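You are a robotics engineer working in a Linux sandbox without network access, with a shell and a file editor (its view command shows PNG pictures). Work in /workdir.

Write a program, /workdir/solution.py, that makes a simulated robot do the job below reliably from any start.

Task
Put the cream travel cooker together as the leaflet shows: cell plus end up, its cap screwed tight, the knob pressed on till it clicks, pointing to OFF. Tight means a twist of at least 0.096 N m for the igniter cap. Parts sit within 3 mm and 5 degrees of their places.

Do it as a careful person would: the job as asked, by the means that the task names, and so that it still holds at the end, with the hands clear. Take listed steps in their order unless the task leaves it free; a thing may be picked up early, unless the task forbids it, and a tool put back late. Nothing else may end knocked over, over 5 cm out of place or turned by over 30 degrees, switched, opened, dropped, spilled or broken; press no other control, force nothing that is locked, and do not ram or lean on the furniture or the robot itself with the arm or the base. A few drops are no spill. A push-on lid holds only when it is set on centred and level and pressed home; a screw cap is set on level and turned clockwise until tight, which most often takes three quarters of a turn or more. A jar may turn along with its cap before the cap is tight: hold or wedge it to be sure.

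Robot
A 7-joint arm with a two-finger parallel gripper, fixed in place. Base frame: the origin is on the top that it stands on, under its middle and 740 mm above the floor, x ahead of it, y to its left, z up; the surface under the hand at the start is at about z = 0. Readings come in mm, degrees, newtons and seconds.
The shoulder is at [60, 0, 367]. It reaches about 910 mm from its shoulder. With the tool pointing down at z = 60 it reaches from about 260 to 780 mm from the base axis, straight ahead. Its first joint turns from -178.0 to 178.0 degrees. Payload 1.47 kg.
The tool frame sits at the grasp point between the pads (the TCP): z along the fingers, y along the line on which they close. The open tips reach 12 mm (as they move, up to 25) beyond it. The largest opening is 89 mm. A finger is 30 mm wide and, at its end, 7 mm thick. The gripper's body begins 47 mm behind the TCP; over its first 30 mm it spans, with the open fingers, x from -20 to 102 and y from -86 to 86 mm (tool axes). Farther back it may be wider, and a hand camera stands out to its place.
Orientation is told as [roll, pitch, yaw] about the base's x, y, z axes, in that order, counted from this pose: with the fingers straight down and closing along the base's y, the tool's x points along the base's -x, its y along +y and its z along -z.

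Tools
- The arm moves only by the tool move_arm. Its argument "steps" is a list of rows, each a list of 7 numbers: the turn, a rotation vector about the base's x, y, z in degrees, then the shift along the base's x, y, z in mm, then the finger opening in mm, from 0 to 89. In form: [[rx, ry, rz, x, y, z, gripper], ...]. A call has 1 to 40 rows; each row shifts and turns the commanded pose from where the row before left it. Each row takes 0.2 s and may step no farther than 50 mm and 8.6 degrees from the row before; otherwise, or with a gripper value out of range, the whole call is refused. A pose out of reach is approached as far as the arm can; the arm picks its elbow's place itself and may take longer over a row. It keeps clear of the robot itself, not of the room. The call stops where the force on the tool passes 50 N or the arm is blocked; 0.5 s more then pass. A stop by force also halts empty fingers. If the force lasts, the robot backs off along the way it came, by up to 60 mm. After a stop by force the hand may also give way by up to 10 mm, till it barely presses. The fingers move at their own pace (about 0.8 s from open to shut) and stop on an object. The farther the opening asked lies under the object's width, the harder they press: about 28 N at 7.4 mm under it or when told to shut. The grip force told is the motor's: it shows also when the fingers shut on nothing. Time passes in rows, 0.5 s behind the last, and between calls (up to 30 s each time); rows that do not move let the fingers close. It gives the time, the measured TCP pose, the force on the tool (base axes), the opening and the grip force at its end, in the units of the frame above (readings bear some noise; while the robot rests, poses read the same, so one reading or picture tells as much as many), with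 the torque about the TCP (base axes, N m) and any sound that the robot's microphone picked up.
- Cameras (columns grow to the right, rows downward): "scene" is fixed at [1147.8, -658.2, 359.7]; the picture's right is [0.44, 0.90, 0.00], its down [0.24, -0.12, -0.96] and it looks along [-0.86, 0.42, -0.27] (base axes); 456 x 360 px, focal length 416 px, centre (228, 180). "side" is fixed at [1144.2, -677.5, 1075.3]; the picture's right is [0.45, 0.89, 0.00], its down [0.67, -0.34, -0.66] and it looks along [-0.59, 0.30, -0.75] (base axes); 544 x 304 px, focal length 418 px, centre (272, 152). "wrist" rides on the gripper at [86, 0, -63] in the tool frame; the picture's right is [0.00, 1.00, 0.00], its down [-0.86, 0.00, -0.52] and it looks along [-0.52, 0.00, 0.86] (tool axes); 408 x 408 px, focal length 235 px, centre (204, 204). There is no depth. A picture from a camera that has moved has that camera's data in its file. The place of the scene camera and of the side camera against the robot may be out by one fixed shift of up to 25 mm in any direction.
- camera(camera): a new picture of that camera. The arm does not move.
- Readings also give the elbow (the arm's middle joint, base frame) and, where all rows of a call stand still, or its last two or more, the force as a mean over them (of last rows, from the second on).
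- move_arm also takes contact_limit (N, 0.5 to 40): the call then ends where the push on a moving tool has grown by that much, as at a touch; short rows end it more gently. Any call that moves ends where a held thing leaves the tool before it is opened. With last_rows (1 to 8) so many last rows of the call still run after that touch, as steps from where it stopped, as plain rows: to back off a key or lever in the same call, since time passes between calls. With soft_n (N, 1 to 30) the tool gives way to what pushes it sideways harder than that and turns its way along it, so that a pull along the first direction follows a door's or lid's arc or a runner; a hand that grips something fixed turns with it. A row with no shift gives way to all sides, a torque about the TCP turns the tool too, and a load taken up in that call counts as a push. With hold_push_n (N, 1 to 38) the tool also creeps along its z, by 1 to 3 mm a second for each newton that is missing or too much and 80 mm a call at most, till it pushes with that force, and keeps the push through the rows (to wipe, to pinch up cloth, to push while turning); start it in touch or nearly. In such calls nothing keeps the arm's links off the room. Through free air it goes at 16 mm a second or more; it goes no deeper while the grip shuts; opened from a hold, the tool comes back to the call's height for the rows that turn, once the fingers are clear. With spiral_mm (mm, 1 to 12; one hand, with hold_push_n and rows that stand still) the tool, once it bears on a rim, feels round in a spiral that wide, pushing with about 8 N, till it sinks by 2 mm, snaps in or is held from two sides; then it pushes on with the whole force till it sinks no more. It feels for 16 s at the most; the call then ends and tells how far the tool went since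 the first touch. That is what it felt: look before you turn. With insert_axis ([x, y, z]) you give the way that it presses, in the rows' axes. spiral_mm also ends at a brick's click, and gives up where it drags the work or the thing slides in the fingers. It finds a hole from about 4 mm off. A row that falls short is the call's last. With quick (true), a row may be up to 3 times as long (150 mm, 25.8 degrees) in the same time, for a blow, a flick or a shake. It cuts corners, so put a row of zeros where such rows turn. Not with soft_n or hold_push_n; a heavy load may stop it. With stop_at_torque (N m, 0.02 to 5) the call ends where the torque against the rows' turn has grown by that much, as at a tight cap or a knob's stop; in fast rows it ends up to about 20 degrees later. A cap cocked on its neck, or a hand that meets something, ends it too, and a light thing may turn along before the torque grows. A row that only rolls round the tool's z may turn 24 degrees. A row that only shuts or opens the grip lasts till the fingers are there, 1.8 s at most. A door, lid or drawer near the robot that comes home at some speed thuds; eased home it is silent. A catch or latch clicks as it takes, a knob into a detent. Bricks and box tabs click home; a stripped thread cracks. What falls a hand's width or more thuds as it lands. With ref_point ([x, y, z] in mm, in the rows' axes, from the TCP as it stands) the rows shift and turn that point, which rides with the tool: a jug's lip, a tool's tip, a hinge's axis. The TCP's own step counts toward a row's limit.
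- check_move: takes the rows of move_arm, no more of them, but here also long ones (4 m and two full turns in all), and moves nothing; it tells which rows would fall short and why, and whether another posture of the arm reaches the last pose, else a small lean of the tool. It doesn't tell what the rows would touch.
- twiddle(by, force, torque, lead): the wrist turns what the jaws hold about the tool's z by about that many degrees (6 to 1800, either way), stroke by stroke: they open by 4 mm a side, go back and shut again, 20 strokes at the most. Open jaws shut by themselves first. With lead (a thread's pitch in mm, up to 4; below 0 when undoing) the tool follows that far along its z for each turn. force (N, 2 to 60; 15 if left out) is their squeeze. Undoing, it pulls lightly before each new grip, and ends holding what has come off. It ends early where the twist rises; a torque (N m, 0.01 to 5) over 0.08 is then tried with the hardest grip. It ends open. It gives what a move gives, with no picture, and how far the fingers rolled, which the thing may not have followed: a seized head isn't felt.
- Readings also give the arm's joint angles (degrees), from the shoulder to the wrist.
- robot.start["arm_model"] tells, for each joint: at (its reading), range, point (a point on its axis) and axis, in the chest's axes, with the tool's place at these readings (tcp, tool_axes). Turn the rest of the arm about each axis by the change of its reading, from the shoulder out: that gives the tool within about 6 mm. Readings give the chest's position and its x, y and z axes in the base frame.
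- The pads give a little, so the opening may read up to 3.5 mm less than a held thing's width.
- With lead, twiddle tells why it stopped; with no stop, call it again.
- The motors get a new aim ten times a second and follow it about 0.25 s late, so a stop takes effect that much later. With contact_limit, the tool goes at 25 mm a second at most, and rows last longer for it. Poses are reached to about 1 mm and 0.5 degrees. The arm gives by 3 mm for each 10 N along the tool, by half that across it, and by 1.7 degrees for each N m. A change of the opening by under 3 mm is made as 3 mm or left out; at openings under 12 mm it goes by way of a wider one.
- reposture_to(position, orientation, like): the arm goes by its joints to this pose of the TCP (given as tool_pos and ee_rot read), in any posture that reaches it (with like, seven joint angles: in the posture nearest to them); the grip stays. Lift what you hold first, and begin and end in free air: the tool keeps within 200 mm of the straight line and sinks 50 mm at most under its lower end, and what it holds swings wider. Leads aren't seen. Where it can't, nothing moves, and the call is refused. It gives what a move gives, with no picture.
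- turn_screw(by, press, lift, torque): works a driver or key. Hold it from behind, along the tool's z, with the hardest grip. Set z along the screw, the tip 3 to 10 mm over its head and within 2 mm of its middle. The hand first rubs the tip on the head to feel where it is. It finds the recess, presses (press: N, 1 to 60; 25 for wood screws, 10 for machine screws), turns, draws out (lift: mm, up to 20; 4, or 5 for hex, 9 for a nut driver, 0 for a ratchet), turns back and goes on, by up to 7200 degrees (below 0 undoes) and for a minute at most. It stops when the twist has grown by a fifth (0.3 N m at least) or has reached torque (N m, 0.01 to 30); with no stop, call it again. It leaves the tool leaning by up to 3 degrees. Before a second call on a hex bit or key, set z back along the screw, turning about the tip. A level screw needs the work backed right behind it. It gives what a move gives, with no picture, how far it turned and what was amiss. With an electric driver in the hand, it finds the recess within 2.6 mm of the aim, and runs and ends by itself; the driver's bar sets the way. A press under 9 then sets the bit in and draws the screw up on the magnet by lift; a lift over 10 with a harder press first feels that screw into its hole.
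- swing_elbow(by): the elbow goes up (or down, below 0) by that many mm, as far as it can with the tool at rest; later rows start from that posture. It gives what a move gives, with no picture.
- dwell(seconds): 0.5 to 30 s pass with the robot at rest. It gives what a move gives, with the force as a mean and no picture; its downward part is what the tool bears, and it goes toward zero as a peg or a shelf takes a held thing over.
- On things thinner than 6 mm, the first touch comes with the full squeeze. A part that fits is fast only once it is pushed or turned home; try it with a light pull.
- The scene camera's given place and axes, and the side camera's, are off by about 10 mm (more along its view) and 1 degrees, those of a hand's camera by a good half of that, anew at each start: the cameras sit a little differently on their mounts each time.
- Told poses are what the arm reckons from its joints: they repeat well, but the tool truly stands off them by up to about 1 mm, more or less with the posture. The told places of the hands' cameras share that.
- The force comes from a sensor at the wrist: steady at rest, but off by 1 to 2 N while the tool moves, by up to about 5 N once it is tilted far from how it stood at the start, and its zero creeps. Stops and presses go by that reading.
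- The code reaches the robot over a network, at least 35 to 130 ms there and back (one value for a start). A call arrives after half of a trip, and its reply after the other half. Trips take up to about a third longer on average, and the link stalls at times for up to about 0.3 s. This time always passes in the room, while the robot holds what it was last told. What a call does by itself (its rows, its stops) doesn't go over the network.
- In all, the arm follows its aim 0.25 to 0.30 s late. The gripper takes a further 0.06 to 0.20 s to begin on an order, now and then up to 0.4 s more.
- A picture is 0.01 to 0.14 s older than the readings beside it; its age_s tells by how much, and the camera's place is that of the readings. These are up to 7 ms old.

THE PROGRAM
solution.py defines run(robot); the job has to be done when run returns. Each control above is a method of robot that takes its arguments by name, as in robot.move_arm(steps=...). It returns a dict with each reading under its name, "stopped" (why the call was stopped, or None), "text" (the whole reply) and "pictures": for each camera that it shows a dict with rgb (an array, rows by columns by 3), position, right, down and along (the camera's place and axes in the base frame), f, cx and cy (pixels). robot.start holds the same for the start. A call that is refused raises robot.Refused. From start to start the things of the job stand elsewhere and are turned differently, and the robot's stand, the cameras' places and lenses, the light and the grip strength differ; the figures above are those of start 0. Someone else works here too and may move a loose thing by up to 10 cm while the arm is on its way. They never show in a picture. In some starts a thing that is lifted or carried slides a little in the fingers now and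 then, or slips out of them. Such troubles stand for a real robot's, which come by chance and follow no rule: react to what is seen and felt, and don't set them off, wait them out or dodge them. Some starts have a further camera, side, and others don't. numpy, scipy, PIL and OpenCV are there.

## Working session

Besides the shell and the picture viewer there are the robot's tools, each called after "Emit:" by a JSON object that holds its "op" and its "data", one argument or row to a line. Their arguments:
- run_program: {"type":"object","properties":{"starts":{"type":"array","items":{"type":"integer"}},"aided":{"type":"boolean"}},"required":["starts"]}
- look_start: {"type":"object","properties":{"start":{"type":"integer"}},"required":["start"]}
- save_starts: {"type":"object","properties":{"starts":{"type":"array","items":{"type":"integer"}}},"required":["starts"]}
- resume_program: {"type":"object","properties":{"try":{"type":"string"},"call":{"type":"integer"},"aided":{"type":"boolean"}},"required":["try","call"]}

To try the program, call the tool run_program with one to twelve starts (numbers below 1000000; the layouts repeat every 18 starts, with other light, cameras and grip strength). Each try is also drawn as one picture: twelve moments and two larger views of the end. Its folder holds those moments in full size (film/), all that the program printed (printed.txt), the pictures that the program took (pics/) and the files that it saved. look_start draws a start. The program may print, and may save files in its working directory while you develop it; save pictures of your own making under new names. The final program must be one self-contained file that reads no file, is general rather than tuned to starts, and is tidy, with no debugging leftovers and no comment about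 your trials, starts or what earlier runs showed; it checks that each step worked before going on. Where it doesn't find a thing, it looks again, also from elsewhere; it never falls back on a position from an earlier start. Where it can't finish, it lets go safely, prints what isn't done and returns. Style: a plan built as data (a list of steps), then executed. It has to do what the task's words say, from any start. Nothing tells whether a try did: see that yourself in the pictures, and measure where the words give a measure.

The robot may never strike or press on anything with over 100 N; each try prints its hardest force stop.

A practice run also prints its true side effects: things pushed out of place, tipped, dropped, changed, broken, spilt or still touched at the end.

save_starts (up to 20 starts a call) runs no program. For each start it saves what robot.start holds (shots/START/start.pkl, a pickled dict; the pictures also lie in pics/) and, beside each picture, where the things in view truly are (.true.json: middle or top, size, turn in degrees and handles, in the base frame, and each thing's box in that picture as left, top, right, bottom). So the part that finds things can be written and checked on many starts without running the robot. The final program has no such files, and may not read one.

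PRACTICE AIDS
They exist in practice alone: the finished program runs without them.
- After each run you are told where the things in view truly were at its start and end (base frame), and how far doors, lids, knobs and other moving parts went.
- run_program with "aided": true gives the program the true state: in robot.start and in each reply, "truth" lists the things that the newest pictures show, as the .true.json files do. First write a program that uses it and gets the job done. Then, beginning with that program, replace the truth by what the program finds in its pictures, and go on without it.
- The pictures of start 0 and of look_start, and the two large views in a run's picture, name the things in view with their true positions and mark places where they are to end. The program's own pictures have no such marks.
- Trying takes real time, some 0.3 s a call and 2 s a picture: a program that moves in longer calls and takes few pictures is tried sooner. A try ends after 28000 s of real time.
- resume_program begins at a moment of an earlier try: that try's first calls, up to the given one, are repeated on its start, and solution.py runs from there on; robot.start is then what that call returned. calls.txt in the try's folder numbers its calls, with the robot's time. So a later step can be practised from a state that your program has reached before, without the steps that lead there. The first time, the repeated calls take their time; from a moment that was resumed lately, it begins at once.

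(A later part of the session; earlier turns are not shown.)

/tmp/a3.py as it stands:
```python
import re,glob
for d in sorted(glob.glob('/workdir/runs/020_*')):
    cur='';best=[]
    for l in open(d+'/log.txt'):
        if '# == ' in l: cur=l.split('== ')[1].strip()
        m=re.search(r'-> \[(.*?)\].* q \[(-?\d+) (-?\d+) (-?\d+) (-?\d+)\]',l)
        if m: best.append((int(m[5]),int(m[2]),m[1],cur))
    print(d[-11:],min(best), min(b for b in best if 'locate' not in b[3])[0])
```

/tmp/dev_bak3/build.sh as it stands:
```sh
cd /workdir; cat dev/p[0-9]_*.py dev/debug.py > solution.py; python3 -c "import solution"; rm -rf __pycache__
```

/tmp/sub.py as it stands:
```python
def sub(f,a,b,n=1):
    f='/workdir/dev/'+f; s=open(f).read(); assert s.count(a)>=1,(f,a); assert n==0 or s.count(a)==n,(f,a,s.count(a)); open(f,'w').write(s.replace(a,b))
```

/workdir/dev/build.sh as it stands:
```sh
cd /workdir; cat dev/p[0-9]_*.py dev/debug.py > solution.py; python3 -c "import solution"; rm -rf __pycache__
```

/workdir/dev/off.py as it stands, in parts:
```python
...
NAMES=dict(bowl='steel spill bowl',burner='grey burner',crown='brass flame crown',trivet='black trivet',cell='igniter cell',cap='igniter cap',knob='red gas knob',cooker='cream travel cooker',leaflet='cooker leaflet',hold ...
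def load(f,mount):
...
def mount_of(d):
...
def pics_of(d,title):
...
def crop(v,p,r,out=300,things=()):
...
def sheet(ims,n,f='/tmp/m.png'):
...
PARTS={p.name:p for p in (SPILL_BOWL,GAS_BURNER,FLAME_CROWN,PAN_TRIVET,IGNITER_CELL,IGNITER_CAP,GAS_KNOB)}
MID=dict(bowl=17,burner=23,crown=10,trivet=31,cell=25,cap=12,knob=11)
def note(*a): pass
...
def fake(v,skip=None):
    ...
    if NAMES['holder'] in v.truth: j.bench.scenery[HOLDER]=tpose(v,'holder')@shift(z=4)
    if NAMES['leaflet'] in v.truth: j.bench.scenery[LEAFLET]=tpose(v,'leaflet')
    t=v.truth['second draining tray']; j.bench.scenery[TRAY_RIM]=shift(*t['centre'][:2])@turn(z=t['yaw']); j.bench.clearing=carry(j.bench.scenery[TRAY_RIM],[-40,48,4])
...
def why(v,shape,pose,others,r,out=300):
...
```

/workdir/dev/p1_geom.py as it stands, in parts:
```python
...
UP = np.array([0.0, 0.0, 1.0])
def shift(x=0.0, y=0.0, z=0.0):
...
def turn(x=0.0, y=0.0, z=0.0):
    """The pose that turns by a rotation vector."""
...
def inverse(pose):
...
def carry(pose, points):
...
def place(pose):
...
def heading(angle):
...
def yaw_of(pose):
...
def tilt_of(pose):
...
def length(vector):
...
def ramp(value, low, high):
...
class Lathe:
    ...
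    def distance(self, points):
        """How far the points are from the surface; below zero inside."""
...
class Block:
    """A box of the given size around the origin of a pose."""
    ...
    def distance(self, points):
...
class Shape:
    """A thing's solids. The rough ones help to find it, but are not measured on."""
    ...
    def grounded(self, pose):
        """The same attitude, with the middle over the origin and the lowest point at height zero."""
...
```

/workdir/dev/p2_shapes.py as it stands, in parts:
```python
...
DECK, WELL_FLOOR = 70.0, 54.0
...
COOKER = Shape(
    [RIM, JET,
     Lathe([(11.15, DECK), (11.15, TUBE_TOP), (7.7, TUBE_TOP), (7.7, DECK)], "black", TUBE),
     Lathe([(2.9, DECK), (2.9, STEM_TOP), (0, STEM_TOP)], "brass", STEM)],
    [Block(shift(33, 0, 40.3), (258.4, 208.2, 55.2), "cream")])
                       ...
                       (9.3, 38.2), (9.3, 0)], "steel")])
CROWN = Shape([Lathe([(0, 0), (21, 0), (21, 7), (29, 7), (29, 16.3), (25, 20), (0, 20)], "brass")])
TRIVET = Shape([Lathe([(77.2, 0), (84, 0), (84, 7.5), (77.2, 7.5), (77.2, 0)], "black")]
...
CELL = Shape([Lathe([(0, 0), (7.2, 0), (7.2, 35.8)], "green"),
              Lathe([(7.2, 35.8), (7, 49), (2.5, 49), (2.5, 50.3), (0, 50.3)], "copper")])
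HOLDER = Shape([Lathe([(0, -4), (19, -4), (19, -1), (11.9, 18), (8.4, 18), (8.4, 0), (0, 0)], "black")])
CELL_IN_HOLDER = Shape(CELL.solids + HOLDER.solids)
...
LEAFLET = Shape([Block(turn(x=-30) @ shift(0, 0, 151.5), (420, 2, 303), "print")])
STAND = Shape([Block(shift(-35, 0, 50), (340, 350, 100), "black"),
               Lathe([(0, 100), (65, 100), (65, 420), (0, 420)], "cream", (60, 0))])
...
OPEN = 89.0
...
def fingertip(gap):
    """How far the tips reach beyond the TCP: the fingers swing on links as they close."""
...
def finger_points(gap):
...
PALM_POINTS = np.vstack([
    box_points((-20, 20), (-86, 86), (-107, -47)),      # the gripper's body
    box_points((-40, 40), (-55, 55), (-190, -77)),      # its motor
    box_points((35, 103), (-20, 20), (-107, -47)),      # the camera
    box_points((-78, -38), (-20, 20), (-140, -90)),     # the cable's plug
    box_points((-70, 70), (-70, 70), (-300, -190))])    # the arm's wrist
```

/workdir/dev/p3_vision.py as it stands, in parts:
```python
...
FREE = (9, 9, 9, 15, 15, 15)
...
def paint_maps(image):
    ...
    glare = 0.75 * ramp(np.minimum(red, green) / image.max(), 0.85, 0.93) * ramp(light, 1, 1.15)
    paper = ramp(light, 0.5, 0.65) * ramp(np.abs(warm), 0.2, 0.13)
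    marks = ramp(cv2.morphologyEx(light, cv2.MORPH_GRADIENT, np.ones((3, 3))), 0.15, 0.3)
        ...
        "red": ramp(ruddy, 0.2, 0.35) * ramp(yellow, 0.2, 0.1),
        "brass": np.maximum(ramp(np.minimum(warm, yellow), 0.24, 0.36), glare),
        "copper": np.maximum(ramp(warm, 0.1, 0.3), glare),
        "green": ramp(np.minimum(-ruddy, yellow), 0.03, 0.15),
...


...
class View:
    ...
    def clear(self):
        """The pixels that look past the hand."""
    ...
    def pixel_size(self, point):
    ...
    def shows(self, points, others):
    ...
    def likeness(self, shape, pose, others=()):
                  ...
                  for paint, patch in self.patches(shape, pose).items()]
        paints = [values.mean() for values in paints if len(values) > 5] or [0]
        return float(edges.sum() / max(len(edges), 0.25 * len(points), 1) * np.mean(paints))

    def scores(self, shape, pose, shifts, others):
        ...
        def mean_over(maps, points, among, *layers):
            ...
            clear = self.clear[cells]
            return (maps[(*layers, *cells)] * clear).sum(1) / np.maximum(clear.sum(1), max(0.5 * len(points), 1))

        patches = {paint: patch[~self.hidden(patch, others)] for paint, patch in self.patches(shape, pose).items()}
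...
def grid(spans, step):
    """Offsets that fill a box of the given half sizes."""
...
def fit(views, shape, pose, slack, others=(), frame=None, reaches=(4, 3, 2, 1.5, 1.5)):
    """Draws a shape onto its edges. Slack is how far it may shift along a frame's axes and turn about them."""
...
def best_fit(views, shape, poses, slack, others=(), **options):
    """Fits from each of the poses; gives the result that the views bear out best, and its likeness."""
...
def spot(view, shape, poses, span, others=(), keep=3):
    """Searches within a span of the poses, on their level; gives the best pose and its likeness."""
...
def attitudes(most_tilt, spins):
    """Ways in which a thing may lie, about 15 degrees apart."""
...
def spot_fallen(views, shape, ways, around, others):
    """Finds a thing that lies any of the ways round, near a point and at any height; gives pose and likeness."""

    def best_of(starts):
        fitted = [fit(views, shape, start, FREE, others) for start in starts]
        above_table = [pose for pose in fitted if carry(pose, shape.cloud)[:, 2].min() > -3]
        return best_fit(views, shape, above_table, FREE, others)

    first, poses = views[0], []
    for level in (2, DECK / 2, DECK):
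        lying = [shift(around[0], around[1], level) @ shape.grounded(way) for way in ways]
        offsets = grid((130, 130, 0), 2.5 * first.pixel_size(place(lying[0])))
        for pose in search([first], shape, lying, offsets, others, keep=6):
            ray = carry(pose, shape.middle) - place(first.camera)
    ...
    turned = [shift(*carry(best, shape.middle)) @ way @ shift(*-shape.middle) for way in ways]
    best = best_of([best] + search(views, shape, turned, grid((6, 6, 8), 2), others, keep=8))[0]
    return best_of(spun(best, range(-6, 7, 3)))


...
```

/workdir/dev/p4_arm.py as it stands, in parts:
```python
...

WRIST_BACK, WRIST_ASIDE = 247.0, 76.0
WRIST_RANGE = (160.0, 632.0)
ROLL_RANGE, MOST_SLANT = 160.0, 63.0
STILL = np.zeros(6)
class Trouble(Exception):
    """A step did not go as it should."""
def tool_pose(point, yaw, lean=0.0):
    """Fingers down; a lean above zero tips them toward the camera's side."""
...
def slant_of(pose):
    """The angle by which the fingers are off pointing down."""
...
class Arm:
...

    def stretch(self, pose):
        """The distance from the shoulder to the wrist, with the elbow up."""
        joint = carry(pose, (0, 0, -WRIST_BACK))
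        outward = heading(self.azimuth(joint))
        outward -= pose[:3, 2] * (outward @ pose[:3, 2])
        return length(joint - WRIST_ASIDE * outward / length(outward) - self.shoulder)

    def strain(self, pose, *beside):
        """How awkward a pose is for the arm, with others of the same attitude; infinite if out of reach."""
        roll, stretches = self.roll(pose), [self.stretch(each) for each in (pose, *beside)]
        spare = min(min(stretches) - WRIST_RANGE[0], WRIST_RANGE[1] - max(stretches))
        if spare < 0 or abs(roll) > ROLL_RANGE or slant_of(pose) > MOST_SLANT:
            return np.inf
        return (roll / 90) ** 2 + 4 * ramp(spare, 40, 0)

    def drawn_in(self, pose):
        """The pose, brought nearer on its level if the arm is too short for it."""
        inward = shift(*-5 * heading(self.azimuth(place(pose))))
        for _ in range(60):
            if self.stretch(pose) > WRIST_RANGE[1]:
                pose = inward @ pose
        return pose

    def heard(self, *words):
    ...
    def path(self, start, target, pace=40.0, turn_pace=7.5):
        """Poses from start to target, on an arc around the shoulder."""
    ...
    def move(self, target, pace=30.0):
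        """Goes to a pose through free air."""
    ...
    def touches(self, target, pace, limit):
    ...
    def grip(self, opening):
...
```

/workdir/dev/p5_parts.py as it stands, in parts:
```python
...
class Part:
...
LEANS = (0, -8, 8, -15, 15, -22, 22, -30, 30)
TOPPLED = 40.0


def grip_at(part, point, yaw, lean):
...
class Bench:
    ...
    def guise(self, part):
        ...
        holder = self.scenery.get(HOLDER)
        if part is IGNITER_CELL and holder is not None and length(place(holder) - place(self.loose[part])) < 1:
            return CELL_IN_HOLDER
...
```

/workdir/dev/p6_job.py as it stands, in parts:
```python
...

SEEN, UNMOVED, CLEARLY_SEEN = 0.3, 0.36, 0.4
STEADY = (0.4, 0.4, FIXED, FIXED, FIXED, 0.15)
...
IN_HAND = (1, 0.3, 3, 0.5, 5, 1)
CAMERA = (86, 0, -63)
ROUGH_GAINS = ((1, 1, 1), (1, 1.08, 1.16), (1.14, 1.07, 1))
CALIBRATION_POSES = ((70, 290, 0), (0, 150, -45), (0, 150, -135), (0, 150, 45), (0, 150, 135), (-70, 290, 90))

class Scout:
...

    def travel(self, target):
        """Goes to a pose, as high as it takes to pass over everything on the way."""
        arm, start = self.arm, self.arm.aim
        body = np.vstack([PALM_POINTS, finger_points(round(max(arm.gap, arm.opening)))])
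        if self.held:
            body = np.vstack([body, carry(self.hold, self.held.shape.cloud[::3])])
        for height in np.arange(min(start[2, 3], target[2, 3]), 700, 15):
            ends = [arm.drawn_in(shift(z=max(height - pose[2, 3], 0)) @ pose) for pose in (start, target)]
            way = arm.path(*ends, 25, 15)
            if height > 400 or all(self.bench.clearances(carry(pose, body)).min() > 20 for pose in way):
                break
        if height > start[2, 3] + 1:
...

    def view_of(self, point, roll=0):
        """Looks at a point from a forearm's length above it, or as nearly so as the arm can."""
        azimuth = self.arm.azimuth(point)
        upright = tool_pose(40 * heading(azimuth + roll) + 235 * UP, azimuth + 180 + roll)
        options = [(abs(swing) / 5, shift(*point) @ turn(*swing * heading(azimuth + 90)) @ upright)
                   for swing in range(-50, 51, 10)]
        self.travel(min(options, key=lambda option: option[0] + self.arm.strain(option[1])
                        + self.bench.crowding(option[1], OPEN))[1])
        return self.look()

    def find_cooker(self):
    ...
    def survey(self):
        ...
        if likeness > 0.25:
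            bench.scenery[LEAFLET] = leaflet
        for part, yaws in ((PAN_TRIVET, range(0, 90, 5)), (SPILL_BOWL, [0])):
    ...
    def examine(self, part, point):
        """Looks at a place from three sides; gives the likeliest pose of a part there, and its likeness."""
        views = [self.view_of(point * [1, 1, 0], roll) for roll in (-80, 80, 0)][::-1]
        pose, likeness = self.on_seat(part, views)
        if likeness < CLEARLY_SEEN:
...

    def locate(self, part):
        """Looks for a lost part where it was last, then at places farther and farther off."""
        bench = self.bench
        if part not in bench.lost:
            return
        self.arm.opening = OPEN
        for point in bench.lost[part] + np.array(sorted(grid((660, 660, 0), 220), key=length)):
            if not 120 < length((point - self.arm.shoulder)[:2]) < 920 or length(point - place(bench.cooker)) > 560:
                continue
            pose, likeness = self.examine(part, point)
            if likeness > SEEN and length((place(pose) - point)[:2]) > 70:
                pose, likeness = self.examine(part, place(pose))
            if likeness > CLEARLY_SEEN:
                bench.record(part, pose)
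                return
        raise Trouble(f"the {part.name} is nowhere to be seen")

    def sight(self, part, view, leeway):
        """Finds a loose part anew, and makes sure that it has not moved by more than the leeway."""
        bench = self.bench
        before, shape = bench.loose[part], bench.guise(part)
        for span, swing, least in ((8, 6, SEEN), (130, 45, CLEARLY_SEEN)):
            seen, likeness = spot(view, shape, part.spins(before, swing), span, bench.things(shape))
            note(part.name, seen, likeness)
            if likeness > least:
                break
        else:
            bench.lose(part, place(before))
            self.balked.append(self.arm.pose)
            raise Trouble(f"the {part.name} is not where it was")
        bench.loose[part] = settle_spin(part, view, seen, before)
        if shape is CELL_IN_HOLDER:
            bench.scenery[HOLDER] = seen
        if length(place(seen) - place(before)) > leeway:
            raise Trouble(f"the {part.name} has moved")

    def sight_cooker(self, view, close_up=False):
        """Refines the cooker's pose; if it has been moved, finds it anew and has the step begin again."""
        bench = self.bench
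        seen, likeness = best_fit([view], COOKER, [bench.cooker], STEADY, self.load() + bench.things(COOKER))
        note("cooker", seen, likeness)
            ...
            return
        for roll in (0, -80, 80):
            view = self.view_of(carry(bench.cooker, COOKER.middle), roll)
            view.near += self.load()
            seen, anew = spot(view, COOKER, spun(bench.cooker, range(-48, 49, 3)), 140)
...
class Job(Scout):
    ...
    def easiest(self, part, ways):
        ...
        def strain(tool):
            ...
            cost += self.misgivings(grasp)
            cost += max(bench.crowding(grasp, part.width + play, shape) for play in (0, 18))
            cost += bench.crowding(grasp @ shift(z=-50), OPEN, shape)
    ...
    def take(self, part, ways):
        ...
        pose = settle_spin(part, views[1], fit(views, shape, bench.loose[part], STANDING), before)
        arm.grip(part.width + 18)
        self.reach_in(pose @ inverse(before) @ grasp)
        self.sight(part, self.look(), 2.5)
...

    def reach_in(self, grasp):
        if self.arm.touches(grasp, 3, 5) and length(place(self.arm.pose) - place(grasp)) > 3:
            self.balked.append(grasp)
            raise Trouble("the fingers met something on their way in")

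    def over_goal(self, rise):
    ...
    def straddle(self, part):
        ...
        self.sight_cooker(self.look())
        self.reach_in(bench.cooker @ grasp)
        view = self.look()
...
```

View /tmp/m.png

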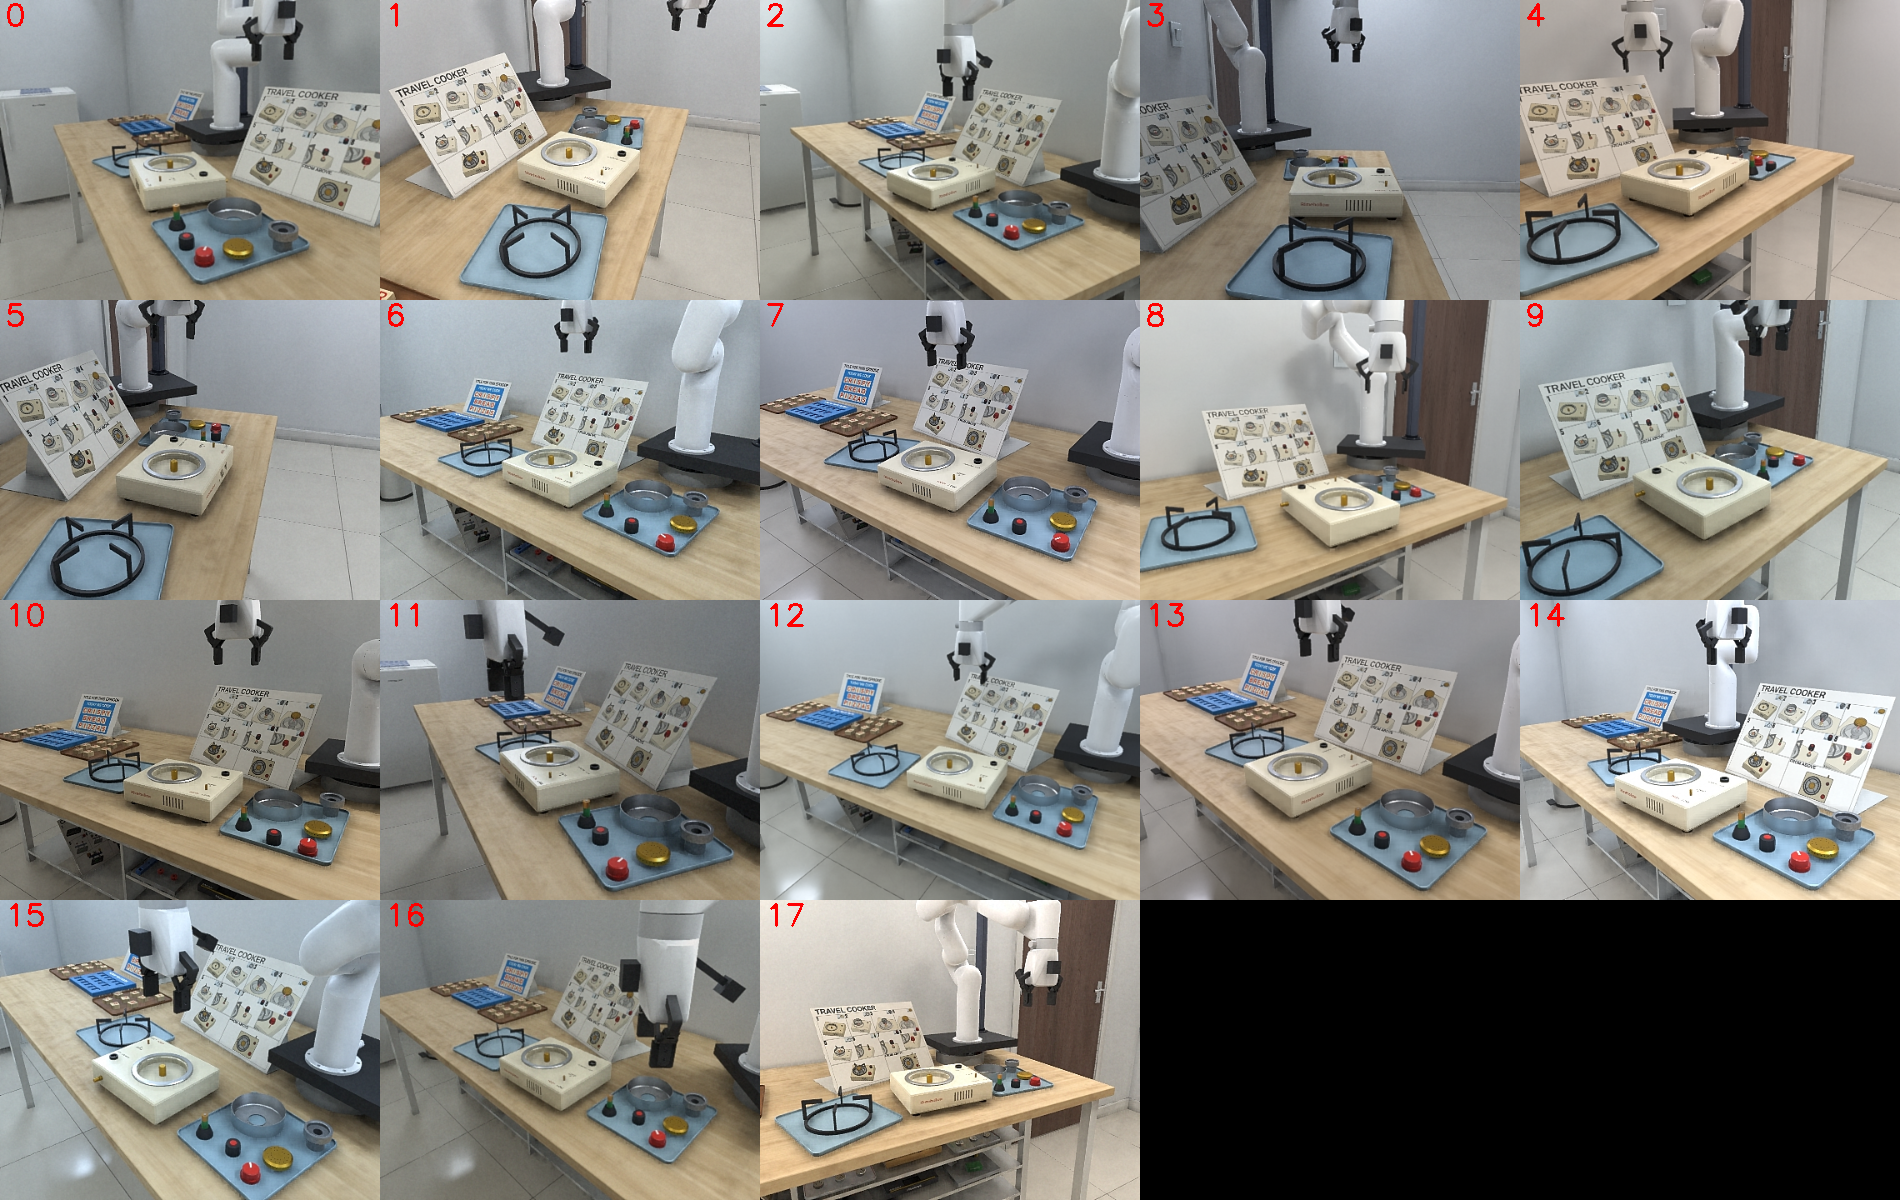

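```bash
cd /workdir
sed -i "s#glob.glob('/workdir/runs/01\[456\]_\*')+##" /tmp/a3.py && python3 /tmp/a3.py; grep -i "wall" runs/020_start37/*.txt | cut -c1-300 | head -3; grep -h "blocked" runs/020_start37/log.txt | grep -v TROUBLE | cut -c1-160; head -c 600 runs/020_start37/calls.txt
```

```text
020_start24 (-67, -48, '272.6 -66.6 234.7', 'set the flame crown on top locate') -52
020_start36 (-35, 27, '484.4 -112.4 501.6', 'find the parts survey') -35
020_start37 (-72, -30, '163.6 -162.1 304.3', 'set the flame crown on top locate') -35
020_start38 (-37, 30, '495.6 -50.9 501.4', 'find the parts survey') -37
020_start40 (-48, 60, '460.6 -53.3 420.0', 'find the cooker find_cooker') -48
020_start41 (-35, 26, '450.1 201.0 502.2', 'find the parts survey') -35
020_start43 (-32, 17, '490.9 -80.4 501.3', 'find the parts survey') -32
020_start46 (-37, 31, '478.7 -130.6 501.8', 'find the parts survey') -37
020_start50 (-37, 32, '473.8 -147.3 501.1', 'find the parts survey') -37
020_start51 (-58, -37, '279.9 3.5 234.3', 'press the knob on, pointing to OFF stand_up') -58
020_start52 (-35, 26, '440.3 218.6 502.4', 'find the parts survey') -35
020_start53 (-48, -15, '247.8 125.1 234.6', 'set the burner on the jet locate') -40
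177 t466 24x[159 84 25 1] g89  -> [175.1 -161.3 302.7] [2.0 -0.9 81.7] F[0.2 -0.2 0.0] T[0.03 0.04 0.00] gap 88.9/0 q [-32 161 77 -69] el514 !! the forearm lean
241 t714 24x[159 85 26 1] g89  -> [175.9 -160.5 302.3] [1.8 -0.9 82.5] F[0.3 0.4 0.0] T[-0.08 0.06 0.01] gap 88.9/0 q [-32 161 77 -69] el514 !! the forearm lean
305 t958 24x[159 85 26 0] g89  -> [175.2 -161.9 303.5] [1.4 -0.9 81.5] F[0.3 0.0 -0.1] T[-0.03 0.08 0.02] gap 88.9/0 q [-32 161 77 -69] el513 !! the forearm lea
1 2.0 s move_arm
2 5.7 s reposture_to
3 6.9 s move_arm
4 8.1 s move_arm
5 8.2 s camera
6 11.5 s camera
7 14.8 s camera
8 21.9 s move_arm
9 23.0 s swing_elbow
10 24.2 s reposture_to
11 25.4 s move_arm
12 25.6 s camera
13 27.8 s move_arm
14 27.9 s camera
15 31.3 s move_arm
16 32.5 s swing_elbow
17 32.6 s camera
18 38.6 s move_arm
19 39.6 s swing_elbow
20 40.5 s swing_elbow
21 41.4 s swing_elbow
22 42.3 s swing_elbow
23 42.4 s camera
24 45.8 s move_arm
25 47.1 s swing_elbow
26 47.1 s camera
27 49.4 s move_arm
28 49.4 s camera
29 56.6 s move_arm
30 57.6 s swing_elbow
31 58.8 s swing_elbow
32 60.0 
```

```bash
cd /workdir && cat > /tmp/a4.py <<'E'
exec(open('/workdir/dev/off.py').read())
ims=[]
for d,ns,p in (('020_start37',(119,122,125),shift(398.0,108.2,32.4)@turn(z=39.1)@turn(y=89.8)),('020_start24',(198,205,208),shift(276.5,-17.8,32.7)@turn(z=-142.3)@turn(y=89.6))):
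    d='/workdir/runs/'+d; m=mount_of(d)
    for n in ns:
        v=load(d+'/v%03d.pkl'%n,m)
        t,im=why(v,CROWN,p,(),45,400); print(t); ims.append(im)
sheet(ims,3)
E
python3 /tmp/a4.py
```

```text
0.19 n130/130 e0.61 brass:66:0.30
0.19 n116/116 e0.56 brass:42:0.34
0.41 n111/111 e0.66 brass:50:0.62
0.18 n113/113 e0.57 brass:42:0.31
0.41 n129/129 e0.66 brass:63:0.62
0.29 n130/130 e0.64 brass:59:0.45
```

View /tmp/m.png

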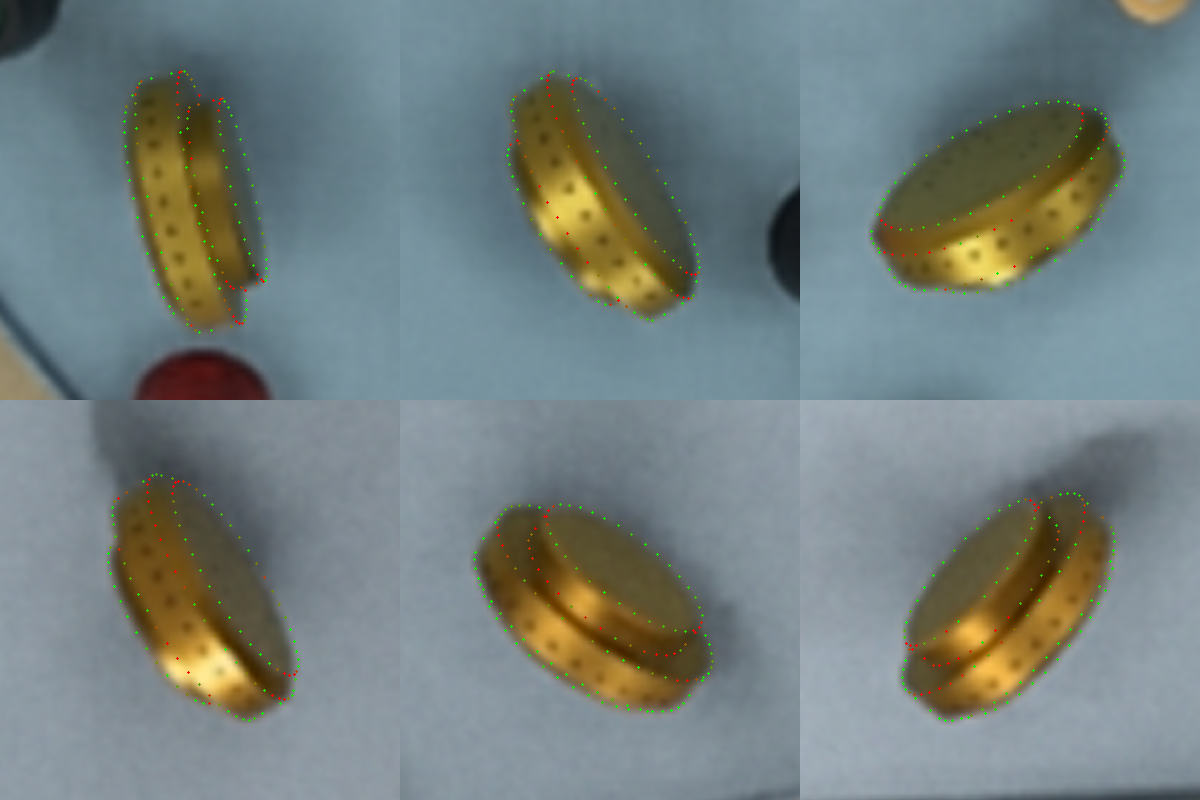

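```bash
cd /workdir && rm -rf /tmp/dev_bak4 && cp -r dev /tmp/dev_bak4 && cat > /tmp/e1.py <<'E'
exec(open('/tmp/sub.py').read())
# shapes
sub('p2_shapes.py','(25, 20), (0, 20)], "brass")])','(25, 20), (0, 20)], "polished")])')
sub('p2_shapes.py','STAND = Shape(','''LEAFLET_BULK = Shape([Block(LEAFLET.solids[0].pose, (420, 18, 303), "print")])  # thick enough to hide its drawings
STAND = Shape(''')
# vision
sub('p3_vision.py','''    paper = ramp(''','''    brass = ramp(np.minimum(warm, yellow), 0.24, 0.36)
    paper = ramp(''')
sub('p3_vision.py','''        "brass": np.maximum(ramp(np.minimum(warm, yellow), 0.24, 0.36), glare),
''','''        "brass": np.maximum(brass, glare),
        "polished": np.maximum(2 * brass, glare),  # half of it may mirror its surroundings
''')
sub('p3_vision.py','paints = [values.mean() for','paints = [min(values.mean(), 1) for')
sub('p3_vision.py','''            return (maps[(*layers, *cells)] * clear).sum(1) / np.maximum(clear.sum(1), max(0.5 * len(points), 1))
''','''            count = np.maximum(clear.sum(1), max(0.5 * len(points), 1))
            return np.minimum((maps[(*layers, *cells)] * clear).sum(1) / count, 1)
''')
sub('p3_vision.py','''    """Finds a thing that lies any of the ways round, near a point and at any height; gives pose and likeness."""''',
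'''    """Finds a thing that lies any way round near a point, or flat farther off; gives pose and likeness."""''')
sub('p3_vision.py','''    for level in (2, DECK / 2, DECK):
        lying = [shift(around[0], around[1], level) @ shape.grounded(way) for way in ways]
        offsets = grid((130, 130, 0), 2.5 * first.pixel_size(place(lying[0])))
''','''    flat = [way for way in ways if round(tilt_of(way)) % 90 == 0]
    for level, (span, likely) in product((2, DECK / 2, DECK), ((110, ways), (300, flat))):
        lying = [shift(around[0], around[1], level) @ shape.grounded(way) for way in likely]
        offsets = grid((span, span, 0), 2.5 * first.pixel_size(place(lying[0])))
''')
# arm
sub('p4_arm.py','WRIST_BACK, WRIST_ASIDE = 247.0, 76.0','UPPER_ARM, FOREARM = 298.0, 351.0\nWRIST_BACK, WRIST_ASIDE = 247.0, 76.0')
sub('p4_arm.py','ROLL_RANGE, MOST_SLANT = 160.0, 63.0','ROLL_RANGE, MOST_SLANT, MOST_RECLINE = 160.0, 63.0, 40.0')
sub('p4_arm.py','''    def stretch(self, pose):
        """The distance from the shoulder to the wrist, with the elbow up."""
''','''    def wrist(self, pose):
        """The way from the shoulder to the wrist, with the elbow up."""
''')
sub('p4_arm.py','''        return length(joint - WRIST_ASIDE * outward / length(outward) - self.shoulder)
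''','''        return joint - WRIST_ASIDE * outward / length(outward) - self.shoulder

    def recline(self, pose):
        """The angle by which the upper arm leans back, into room that no camera shows."""
        wrist = self.wrist(pose)
        cosine = (UPPER_ARM ** 2 + wrist @ wrist - FOREARM ** 2) / (2 * UPPER_ARM * length(wrist))
        return np.degrees(np.arcsin(wrist[2] / length(wrist)) - np.arcsin(np.clip(cosine, -1, 1)))
''')
sub('p4_arm.py','''        roll, stretches = self.roll(pose), [self.stretch(each) for each in (pose, *beside)]
''','''        roll, recline = self.roll(pose), self.recline(pose)
        stretches = [length(self.wrist(each)) for each in (pose, *beside)]
''')
sub('p4_arm.py','slant_of(pose) > MOST_SLANT:\n            return np.inf\n        return (roll / 90) ** 2 + 4 * ramp(spare, 40, 0)',
 'slant_of(pose) > MOST_SLANT or recline > MOST_RECLINE:\n            return np.inf\n        return (roll / 90) ** 2 + 4 * ramp(spare, 40, 0) + 6 * ramp(recline, 20, MOST_RECLINE)')
sub('p4_arm.py','''    def drawn_in(self, pose):
        """The pose, brought nearer on its level if the arm is too short for it."""
        inward = shift(*-5 * heading(self.azimuth(place(pose))))
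        for _ in range(60):
            if self.stretch(pose) > WRIST_RANGE[1]:
                pose = inward @ pose
        return pose
''','''    def within_reach(self, pose):
        """The pose, brought nearer or farther on its level if it is too much for the arm."""
        outward = 5 * heading(self.azimuth(place(pose)))
        for _ in range(60):
            if length(self.wrist(pose)) > WRIST_RANGE[1]:
                pose = shift(*-outward) @ pose
            elif self.recline(pose) > MOST_RECLINE:
                pose = shift(*outward) @ pose
        return pose
''')
sub('p6_job.py','drawn_in','within_reach',0)
sub('p5_parts.py','place(self.loose[part])) < 1:','place(self.loose[part])) < 3:')
# job
sub('p6_job.py','''    def view_of(self, point, roll=0):
        """Looks at a point from a forearm's length above it, or as nearly so as the arm can."""
        azimuth = self.arm.azimuth(point)
        upright = tool_pose(40 * heading(azimuth + roll) + 235 * UP, azimuth + 180 + roll)
        options = [(abs(swing) / 5, shift(*point) @ turn(*swing * heading(azimuth + 90)) @ upright)
                   for swing in range(-50, 51, 10)]
        self.travel(min(options, key=lambda option: option[0] + self.arm.strain(option[1])
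                        + self.bench.crowding(option[1], OPEN))[1])
        return self.look()
''','''    def views_of(self, point, rolls):
        """Looks at a point from a forearm's length above it, with each roll of the wrist that there is room for."""
        azimuth = self.arm.azimuth(point)
        for roll in rolls:
            options = []
            for swing, height in product(range(-50, 51, 10), (235, 305)):
                upright = tool_pose(40 * heading(azimuth + roll) + height * UP, azimuth + 180 + roll)
                tool = shift(*point) @ turn(*swing * heading(azimuth + 90)) @ upright
                cost = abs(swing) / 5 + height / 8 + self.arm.strain(tool) + self.bench.crowding(tool, OPEN)
                if cost < np.inf and self.has_room(tool):
                    options.append((cost, tool))
            if options:
                self.travel(min(options, key=itemgetter(0))[1])
                yield self.look()

    def view_of(self, point):
        for view in self.views_of(point, ROLLS):
            return view
        raise Trouble("there is no room for the hand to look from")
''')
sub('p6_job.py','''    def travel(self, target):
        """Goes to a pose, as high as it takes to pass over everything on the way."""
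        arm, start = self.arm, self.arm.aim
        body = np.vstack([PALM_POINTS, finger_points(round(max(arm.gap, arm.opening)))])
        if self.held:
            body = np.vstack([body, carry(self.hold, self.held.shape.cloud[::3])])
''','''    def has_room(self, tool):
        """Whether the hand and its load keep well clear of everything at a pose."""
        body = np.vstack([PALM_POINTS, finger_points(round(max(self.arm.gap, self.arm.opening)))])
        if self.held:
            body = np.vstack([body, carry(self.hold, self.held.shape.cloud[::3])])
        return self.bench.clearances(carry(tool, body)).min() > 20

    def travel(self, target):
        """Goes to a pose, as high as it takes to pass over everything on the way."""
        arm, start = self.arm, self.arm.aim
''')
sub('p6_job.py','''            way = arm.path(*ends, 25, 15)
            if height > 400 or all(self.bench.clearances(carry(pose, body)).min() > 20 for pose in way):
''','''            if height > 400 or all(map(self.has_room, arm.path(*ends, 25, 15))):
''')
sub('p6_job.py','CAMERA = (86, 0, -63)\n','CAMERA = (86, 0, -63)\nROLLS = (0, -80, 80)\n')
sub('p6_job.py','bench.scenery[LEAFLET] = leaflet','bench.scenery[LEAFLET_BULK] = leaflet')
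sub('p6_job.py','''        views = [self.view_of(point * [1, 1, 0], roll) for roll in (-80, 80, 0)][::-1]
''','''        views = list(self.views_of(point * [1, 1, 0], ROLLS[::-1]))[::-1]
        if len(views) < 2:
            return shift(*point), 0.0
''')
s=open('/workdir/dev/p6_job.py').read()
a=s.index('    def locate(self'); b=s.index('    def sight_cooker')
s=s[:a]+'''    def locate(self, part):
        """Looks for a lost part where it was last, then on all sides of the cooker."""
        bench, found = self.bench, []
        if part not in bench.lost:
            return
        self.arm.opening, last, middle = OPEN, bench.lost[part], carry(bench.cooker, COOKER.middle)
        sides = [middle + 170 * heading(yaw_of(bench.cooker) + side) for side in range(0, 360, 90)]
        for point in sorted([last, *sides], key=lambda side: length(side - last)):
            pose, likeness = self.examine(part, point)
            if likeness > GLIMPSED and length((place(pose) - point)[:2]) > 70 and length(place(pose) - middle) < 520:
                pose, likeness = self.examine(part, place(pose))
            found.append((pose, likeness))
            if likeness > CLEARLY_SEEN:
                break
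        pose, likeness = max(found, key=itemgetter(1))
        if likeness < SEEN:
            raise Trouble(f"the {part.name} is nowhere to be seen")
        bench.record(part, pose)

    def sight(self, part, view, leeway):
        """Finds a loose part anew, and makes sure that it has not moved by more than the leeway."""
        bench = self.bench
        before, shape = bench.loose[part], bench.guise(part)
        seen, likeness = spot(view, shape, part.spins(before, 6), 8, bench.things(shape))
        note(part.name, seen, likeness)
        if likeness < CLEARLY_SEEN:
            elsewhere = spot(view, shape, part.spins(before, 45), 130, bench.things(shape))
            note(part.name, *elsewhere)
            if elsewhere[1] > max(CLEARLY_SEEN, likeness + 0.08):
                seen, likeness = elsewhere
        if likeness < SEEN:
            bench.lose(part, place(before))
            self.balked.append(self.arm.pose)
            raise Trouble(f"the {part.name} is not where it was")
        bench.loose[part] = settle_spin(part, view, seen, before)
        if shape is CELL_IN_HOLDER:
            bench.scenery[HOLDER] = seen
        if length(place(seen) - place(before)) > leeway:
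            raise Trouble(f"the {part.name} has moved")

'''+s[b:]
open('/workdir/dev/p6_job.py','w').write(s)
sub('p6_job.py','SEEN, UNMOVED, CLEARLY_SEEN = 0.3, 0.36, 0.4','GLIMPSED, SEEN, UNMOVED, CLEARLY_SEEN = 0.2, 0.3, 0.36, 0.4')
sub('p6_job.py','''        for roll in (0, -80, 80):
            view = self.view_of(carry(bench.cooker, COOKER.middle), roll)
''','''        for view in self.views_of(carry(bench.cooker, COOKER.middle), ROLLS):
''')
sub('p6_job.py','self.reach_in(pose @ inverse(before) @ grasp)','self.reach_in(pose @ inverse(before) @ grasp, 11 if tilt_of(pose) > TOPPLED else 3)')
sub('p6_job.py','self.reach_in(bench.cooker @ grasp)','self.reach_in(bench.cooker @ grasp, 3)')
sub('p6_job.py','''    def reach_in(self, grasp):
        if self.arm.touches(grasp, 3, 5) and length(place(self.arm.pose) - place(grasp)) > 3:
            self.balked.append(grasp)
            raise Trouble("the fingers met something on their way in")
''','''    def reach_in(self, grasp, leeway):
        """Slides the open fingers in; they may be held up by what lies under the part, within a leeway."""
        arm = self.arm
        if not arm.touches(grasp, 3, 5):
            return
        if length(place(arm.pose) - place(grasp)) > leeway:
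            self.balked.append(grasp)
            raise Trouble("the fingers met something on their way in")
        arm.move(shift(z=2.5) @ arm.pose)
''')
sub('off.py','j.bench.scenery[LEAFLET]','j.bench.scenery[LEAFLET_BULK]')
E
python3 /tmp/e1.py && sh dev/build.sh && python3 - <<'E'
exec(open('/workdir/dev/off.py').read())
for w in (4,14,31,56,58): print(w, fingertip(w)-fingertip(w+18))
E
grep -c "contact_limit': 5.*TOUCH" runs/016_*/log.txt runs/020_*/log.txt
```

```text
4 -0.4108975467017615
14 0.4108975467017615
31 1.8438279749744737
56 4.274750088077262
58 4.501468047606302
runs/016_start24/log.txt:0
runs/016_start36/log.txt:0
runs/016_start37/log.txt:0
runs/016_start38/log.txt:0
runs/016_start40/log.txt:0
runs/016_start41/log.txt:0
runs/016_start43/log.txt:0
runs/016_start46/log.txt:0
runs/016_start50/log.txt:0
runs/016_start51/log.txt:0
runs/016_start52/log.txt:0
runs/016_start53/log.txt:0
runs/020_start24/log.txt:0
runs/020_start36/log.txt:6
runs/020_start37/log.txt:0
runs/020_start38/log.txt:3
runs/020_start40/log.txt:0
runs/020_start41/log.txt:0
runs/020_start43/log.txt:0
runs/020_start46/log.txt:0
runs/020_start50/log.txt:0
runs/020_start51/log.txt:0
runs/020_start52/log.txt:0
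runs/020_start53/log.txt:6
```

```bash
cd /workdir && python3 - <<'E'
exec(open('/tmp/sub.py').read())
sub('p6_job.py','arm.move(shift(z=2.5) @ arm.pose)','arm.move(shift(z=2 + fingertip(arm.gap - PLAY) - fingertip(arm.gap)) @ arm.pose)')
sub('p6_job.py','arm.grip(part.width + 18)','arm.grip(part.width + PLAY)')
sub('p6_job.py','for play in (0, 18))','for play in (0, PLAY))')
sub('p5_parts.py','TOPPLED = 40.0\n','TOPPLED = 40.0\nPLAY = 18.0  # by which the fingers are wider than a part as they go around it\n')
E
sh dev/build.sh; cat > /tmp/t1.py <<'E'
exec(open('/workdir/dev/off.py').read())
cases=[('020_start37','crown',(119,122,125),(400,92)),('020_start43','cell',(203,206,209),None),('020_start43','cell',(227,231,234),None),('020_start24','crown',(198,205,208),None),('020_start43','cell',(252,259,262),None),('020_start52','cell',0,None),('020_start52','cell',3,None),('020_start37','crown',(150,155,158),None)]
for d,n,ns,pt in cases[int(sys.argv[1])::2]:
    d='/workdir/runs/'+d; m=mount_of(d)
    fs=[f for f,a in pics_of(d,n) if a=='locate'][ns:ns+3] if isinstance(ns,int) else [d+'/v%03d.pkl'%k for k in ns]
    vs=[load(f,m) for f in fs][::-1]; j=fake(vs[0],n); p=PARTS[n]
    pt=carry(vs[0].tool,(-40,0,235)); t=time.time()
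    pose,l=spot_fallen(vs,p.shape,attitudes(180,[0]),pt,j.bench.things())
    print(d[-7:],n,pt,'lik %.2f'%l,[round(v.likeness(p.shape,pose,j.bench.things()),2) for v in vs],'err',carry(pose,[0,0,MID[n]])-vs[0].truth[NAMES[n]]['centre'],'tilt %.0f'%tilt_of(pose),'%.0fs'%(time.time()-t),flush=True)
E
export OMP_NUM_THREADS=1 OPENBLAS_NUM_THREADS=1; (timeout 560 python3 /tmp/t1.py 0 & timeout 560 python3 /tmp/t1.py 1; wait)
```

```text
start37 crown [407.71  90.26   0.43] lik 0.48 [0.68, 0.37, 0.39] err [-0.28  1.47 -0.71] tilt 90 48s
start43 cell [ 390.98 -284.98   -0.03] lik 0.30 [0.29, 0.33, 0.27] err [  4.46 -14.02  -1.11] tilt 90 105s
start24 crown [271.93 -26.79  -0.34] lik 0.53 [0.58, 0.67, 0.34] err [ 0.63 -0.9   0.05] tilt 90 45s
start43 cell [ 171.82 -284.62    0.44] lik 0.38 [0.32, 0.32, 0.52] err [ -31.04 -134.38   25.86] tilt 82 102s
start43 cell [ 610.86 -285.36    0.3 ] lik 0.27 [0.32, 0.23, 0.24] err [  3.52 -13.64  -1.29] tilt 90 101s
start52 cell [466.26  73.99  -0.37] lik 0.39 [0.27, 0.42, 0.47] err [-0.08  0.36 -0.75] tilt 2 116s
start37 crown [626.49  91.15   0.5 ] lik 0.64 [0.64, 0.75, 0.52] err [-0.85  2.11 -0.4 ] tilt 91 46s
start52 cell [ 465.48 -146.61   -0.03] lik 0.28 [0.3, 0.19, 0.34] err [  22.05 -170.67    1.77] tilt 80 100s
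```

```bash
cd /workdir && grep "# gains\|# tray\|# cell" runs/020_start43/log.txt | head -9 | cut -c1-160; cat > /tmp/a5.py <<'E'
exec(open('/workdir/dev/off.py').read())
d='/workdir/runs/020_start43'; m=mount_of(d); vs=[load(d+'/v%03d.pkl'%n,m) for n in (209,206,203)]; j=fake(vs[0],'cell'); t=vs[0].truth[NAMES['cell']]; print(t)
starts=[shift(*t['centre'])@turn(z=y)@turn(y=90)@shift(z=-25) for y in range(0,360,5)]
p=max(starts,key=lambda p:sum(v.likeness(CELL,p) for v in vs)); p=fit(vs,CELL,p,FREE); print(carry(p,[0,0,25]),tilt_of(p))
ims=[]
for v in vs:
    tx,im=why(v,CELL,p,j.bench.things(),45,400); print(tx, v.likeness(CELL,p)); ims.append(im)
vs=[load(d+'/v%03d.pkl'%n,m) for n in (227,231,234)]
ims+=[crop(v,np.add(t['centre'],[-31,-134,26]),60,400) for v in vs]
sheet(ims,3)
E
python3 /tmp/a5.py
```

```text
   # gains 1.00 1.03 1.05
   # cell [403.7 -210.5 8.0] yaw 0.0 zax [-0.0 -0.0] 0.62   ERR [-0.3 -1.5 -0.0] yaw -94.0 true tilt 0
   # tray [323.4 -134.8 -0.0] yaw 3.7 zax [-0.0 -0.0] 0.45
   # cell [403.5 -210.4 8.0] yaw 0.0 zax [0.0 -0.0] 0.55   ERR [-0.5 -1.4 -0.0] yaw -94.0 true tilt 0
   # cell [403.3 -210.3 8.0] yaw 0.0 zax [0.0 0.0] 0.60   ERR [-0.7 -1.3 -0.0] yaw -94.0 true tilt 0
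   # cell [403.5 -210.2 8.0] yaw 0.0 zax [0.0 0.0] 0.60   ERR [-0.5 -1.2 -0.0] yaw -94.0 true tilt 0
   # cell [403.4 -210.3 8.0] yaw 0.0 zax [0.0 -0.0]    ERR [-0.6 -1.3 -0.0] yaw -94.0 true tilt 0
   # cell [401.7 -209.9 43.3] yaw 0.0 zax [0.6 -0.4]    ERR [-1.0 -0.1 -0.7] yaw -94.0 true tilt 0
   # cell [0.0 0.0 0.0] yaw 0.0 zax [0.0 0.0] 0.00 tilt 0.00 0.00 0.00 0.00   ERR [-367.0 224.0 14.0] yaw 161.0 true tilt 90
{'name': 'igniter cell', 'centre': [367.0, -224.0, 11.0], 'size': [14.0, 14.0, 50.0], 'yaw': -161.0, 'tilt': 90, 'foot_top_z': [3.0, 19.0]}
[ 366.95 -224.58   10.4 ] 89.48014586769705
0.41 n41/47 e0.63 green:53:0.83 copper:43:0.47 0.41371050477027893
0.46 n51/51 e0.62 green:54:0.82 copper:46:0.65 0.4551697075366974
0.42 n40/47 e0.60 green:54:0.74 copper:44:0.65 0.4119459092617035
```

View /tmp/m.png

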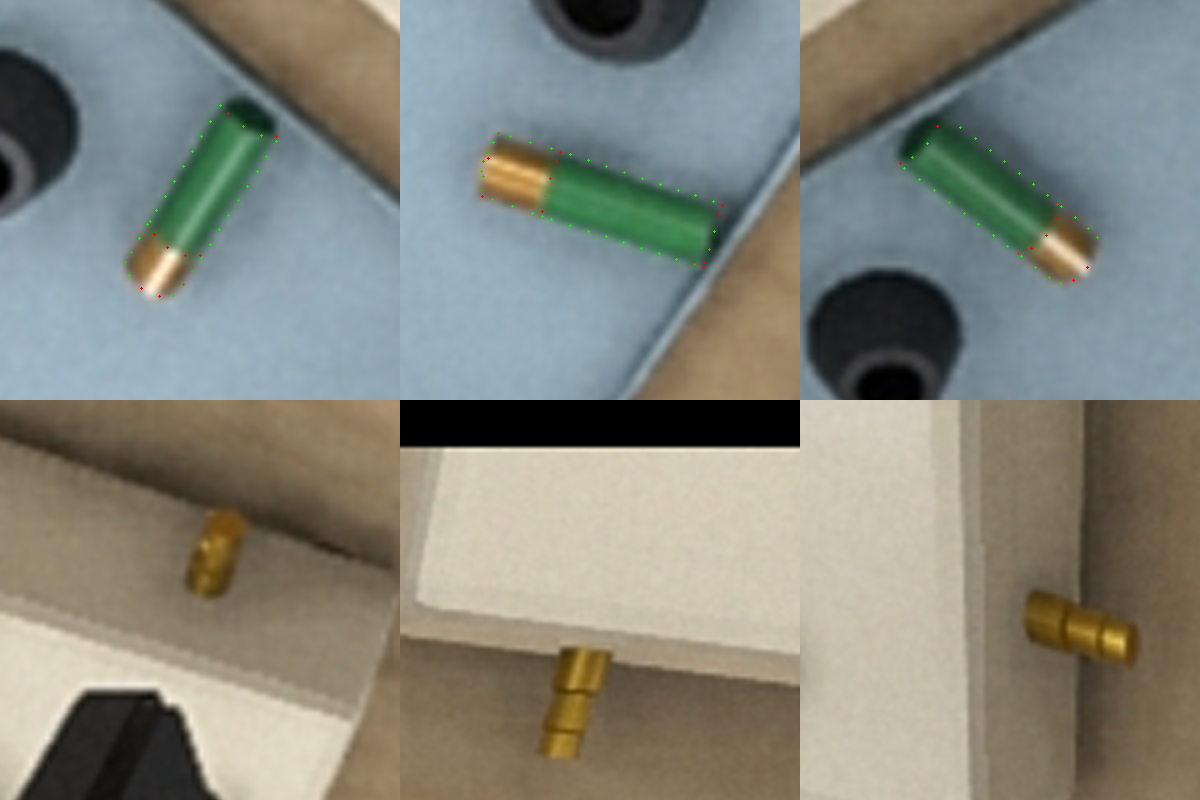

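```bash
cd /workdir && python3 - <<'E'
exec(open('/tmp/sub.py').read())
sub('p3_vision.py','''    def best_of(starts):
        fitted = [fit(views, shape, start, FREE, others) for start in starts]
        above_table = [pose for pose in fitted if carry(pose, shape.cloud)[:, 2].min() > -3]
        return best_fit(views, shape, above_table, FREE, others)
''','''    def possible(pose):
        """It is sunk neither into the table nor, below the well, into anything else."""
        points = carry(pose, shape.cloud)
        low = points[points[:, 2] < WELL_FLOOR]
        return points[:, 2].min() > -3 and all((other.distance(carry(inverse(at), low)) > -7).all()
                                               for other, at in others)

    def best_of(starts):
        fitted = [fit(views, shape, start, FREE, others) for start in starts]
        return best_fit(views, shape, filter(possible, fitted), FREE, others)
''')
sub('p3_vision.py','grid((6, 6, 8), 2), others, keep=8)','grid((15, 15, 8), 2.5), others, keep=14)')
E
export OMP_NUM_THREADS=1 OPENBLAS_NUM_THREADS=1; (timeout 570 python3 /tmp/t1.py 0 & timeout 570 python3 /tmp/t1.py 1; wait)
```

```text
start37 crown [407.71  90.26   0.43] lik 0.48 [0.68, 0.37, 0.39] err [-0.28  1.47 -0.71] tilt 90 54s
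start43 cell [ 390.98 -284.98   -0.03] lik 0.44 [0.42, 0.44, 0.47] err [-0.04 -0.67 -0.7 ] tilt 89 100s
start24 crown [271.93 -26.79  -0.34] lik 0.53 [0.58, 0.67, 0.34] err [ 0.63 -0.9   0.05] tilt 90 45s
start43 cell [ 171.82 -284.62    0.44] lik 0.25 [0.42, 0.0, 0.32] err [ 1.03 -1.31 -0.59] tilt 92 95s
start43 cell [ 610.86 -285.36    0.3 ] lik 0.37 [0.26, 0.38, 0.48] err [-1.22 -0.06 -1.08] tilt 89 102s
start52 cell [466.26  73.99  -0.37] lik 0.38 [0.32, 0.4, 0.43] err [-0.08  0.23 -0.75] tilt 2 115s
start37 crown [626.49  91.15   0.5 ] lik 0.64 [0.64, 0.75, 0.52] err [-0.85  2.11 -0.4 ] tilt 91 42s
start52 cell [ 465.48 -146.61   -0.03] lik 0.10 [0.09, 0.11, 0.11] err [   6.1  -181.85   25.25] tilt 156 93s
```

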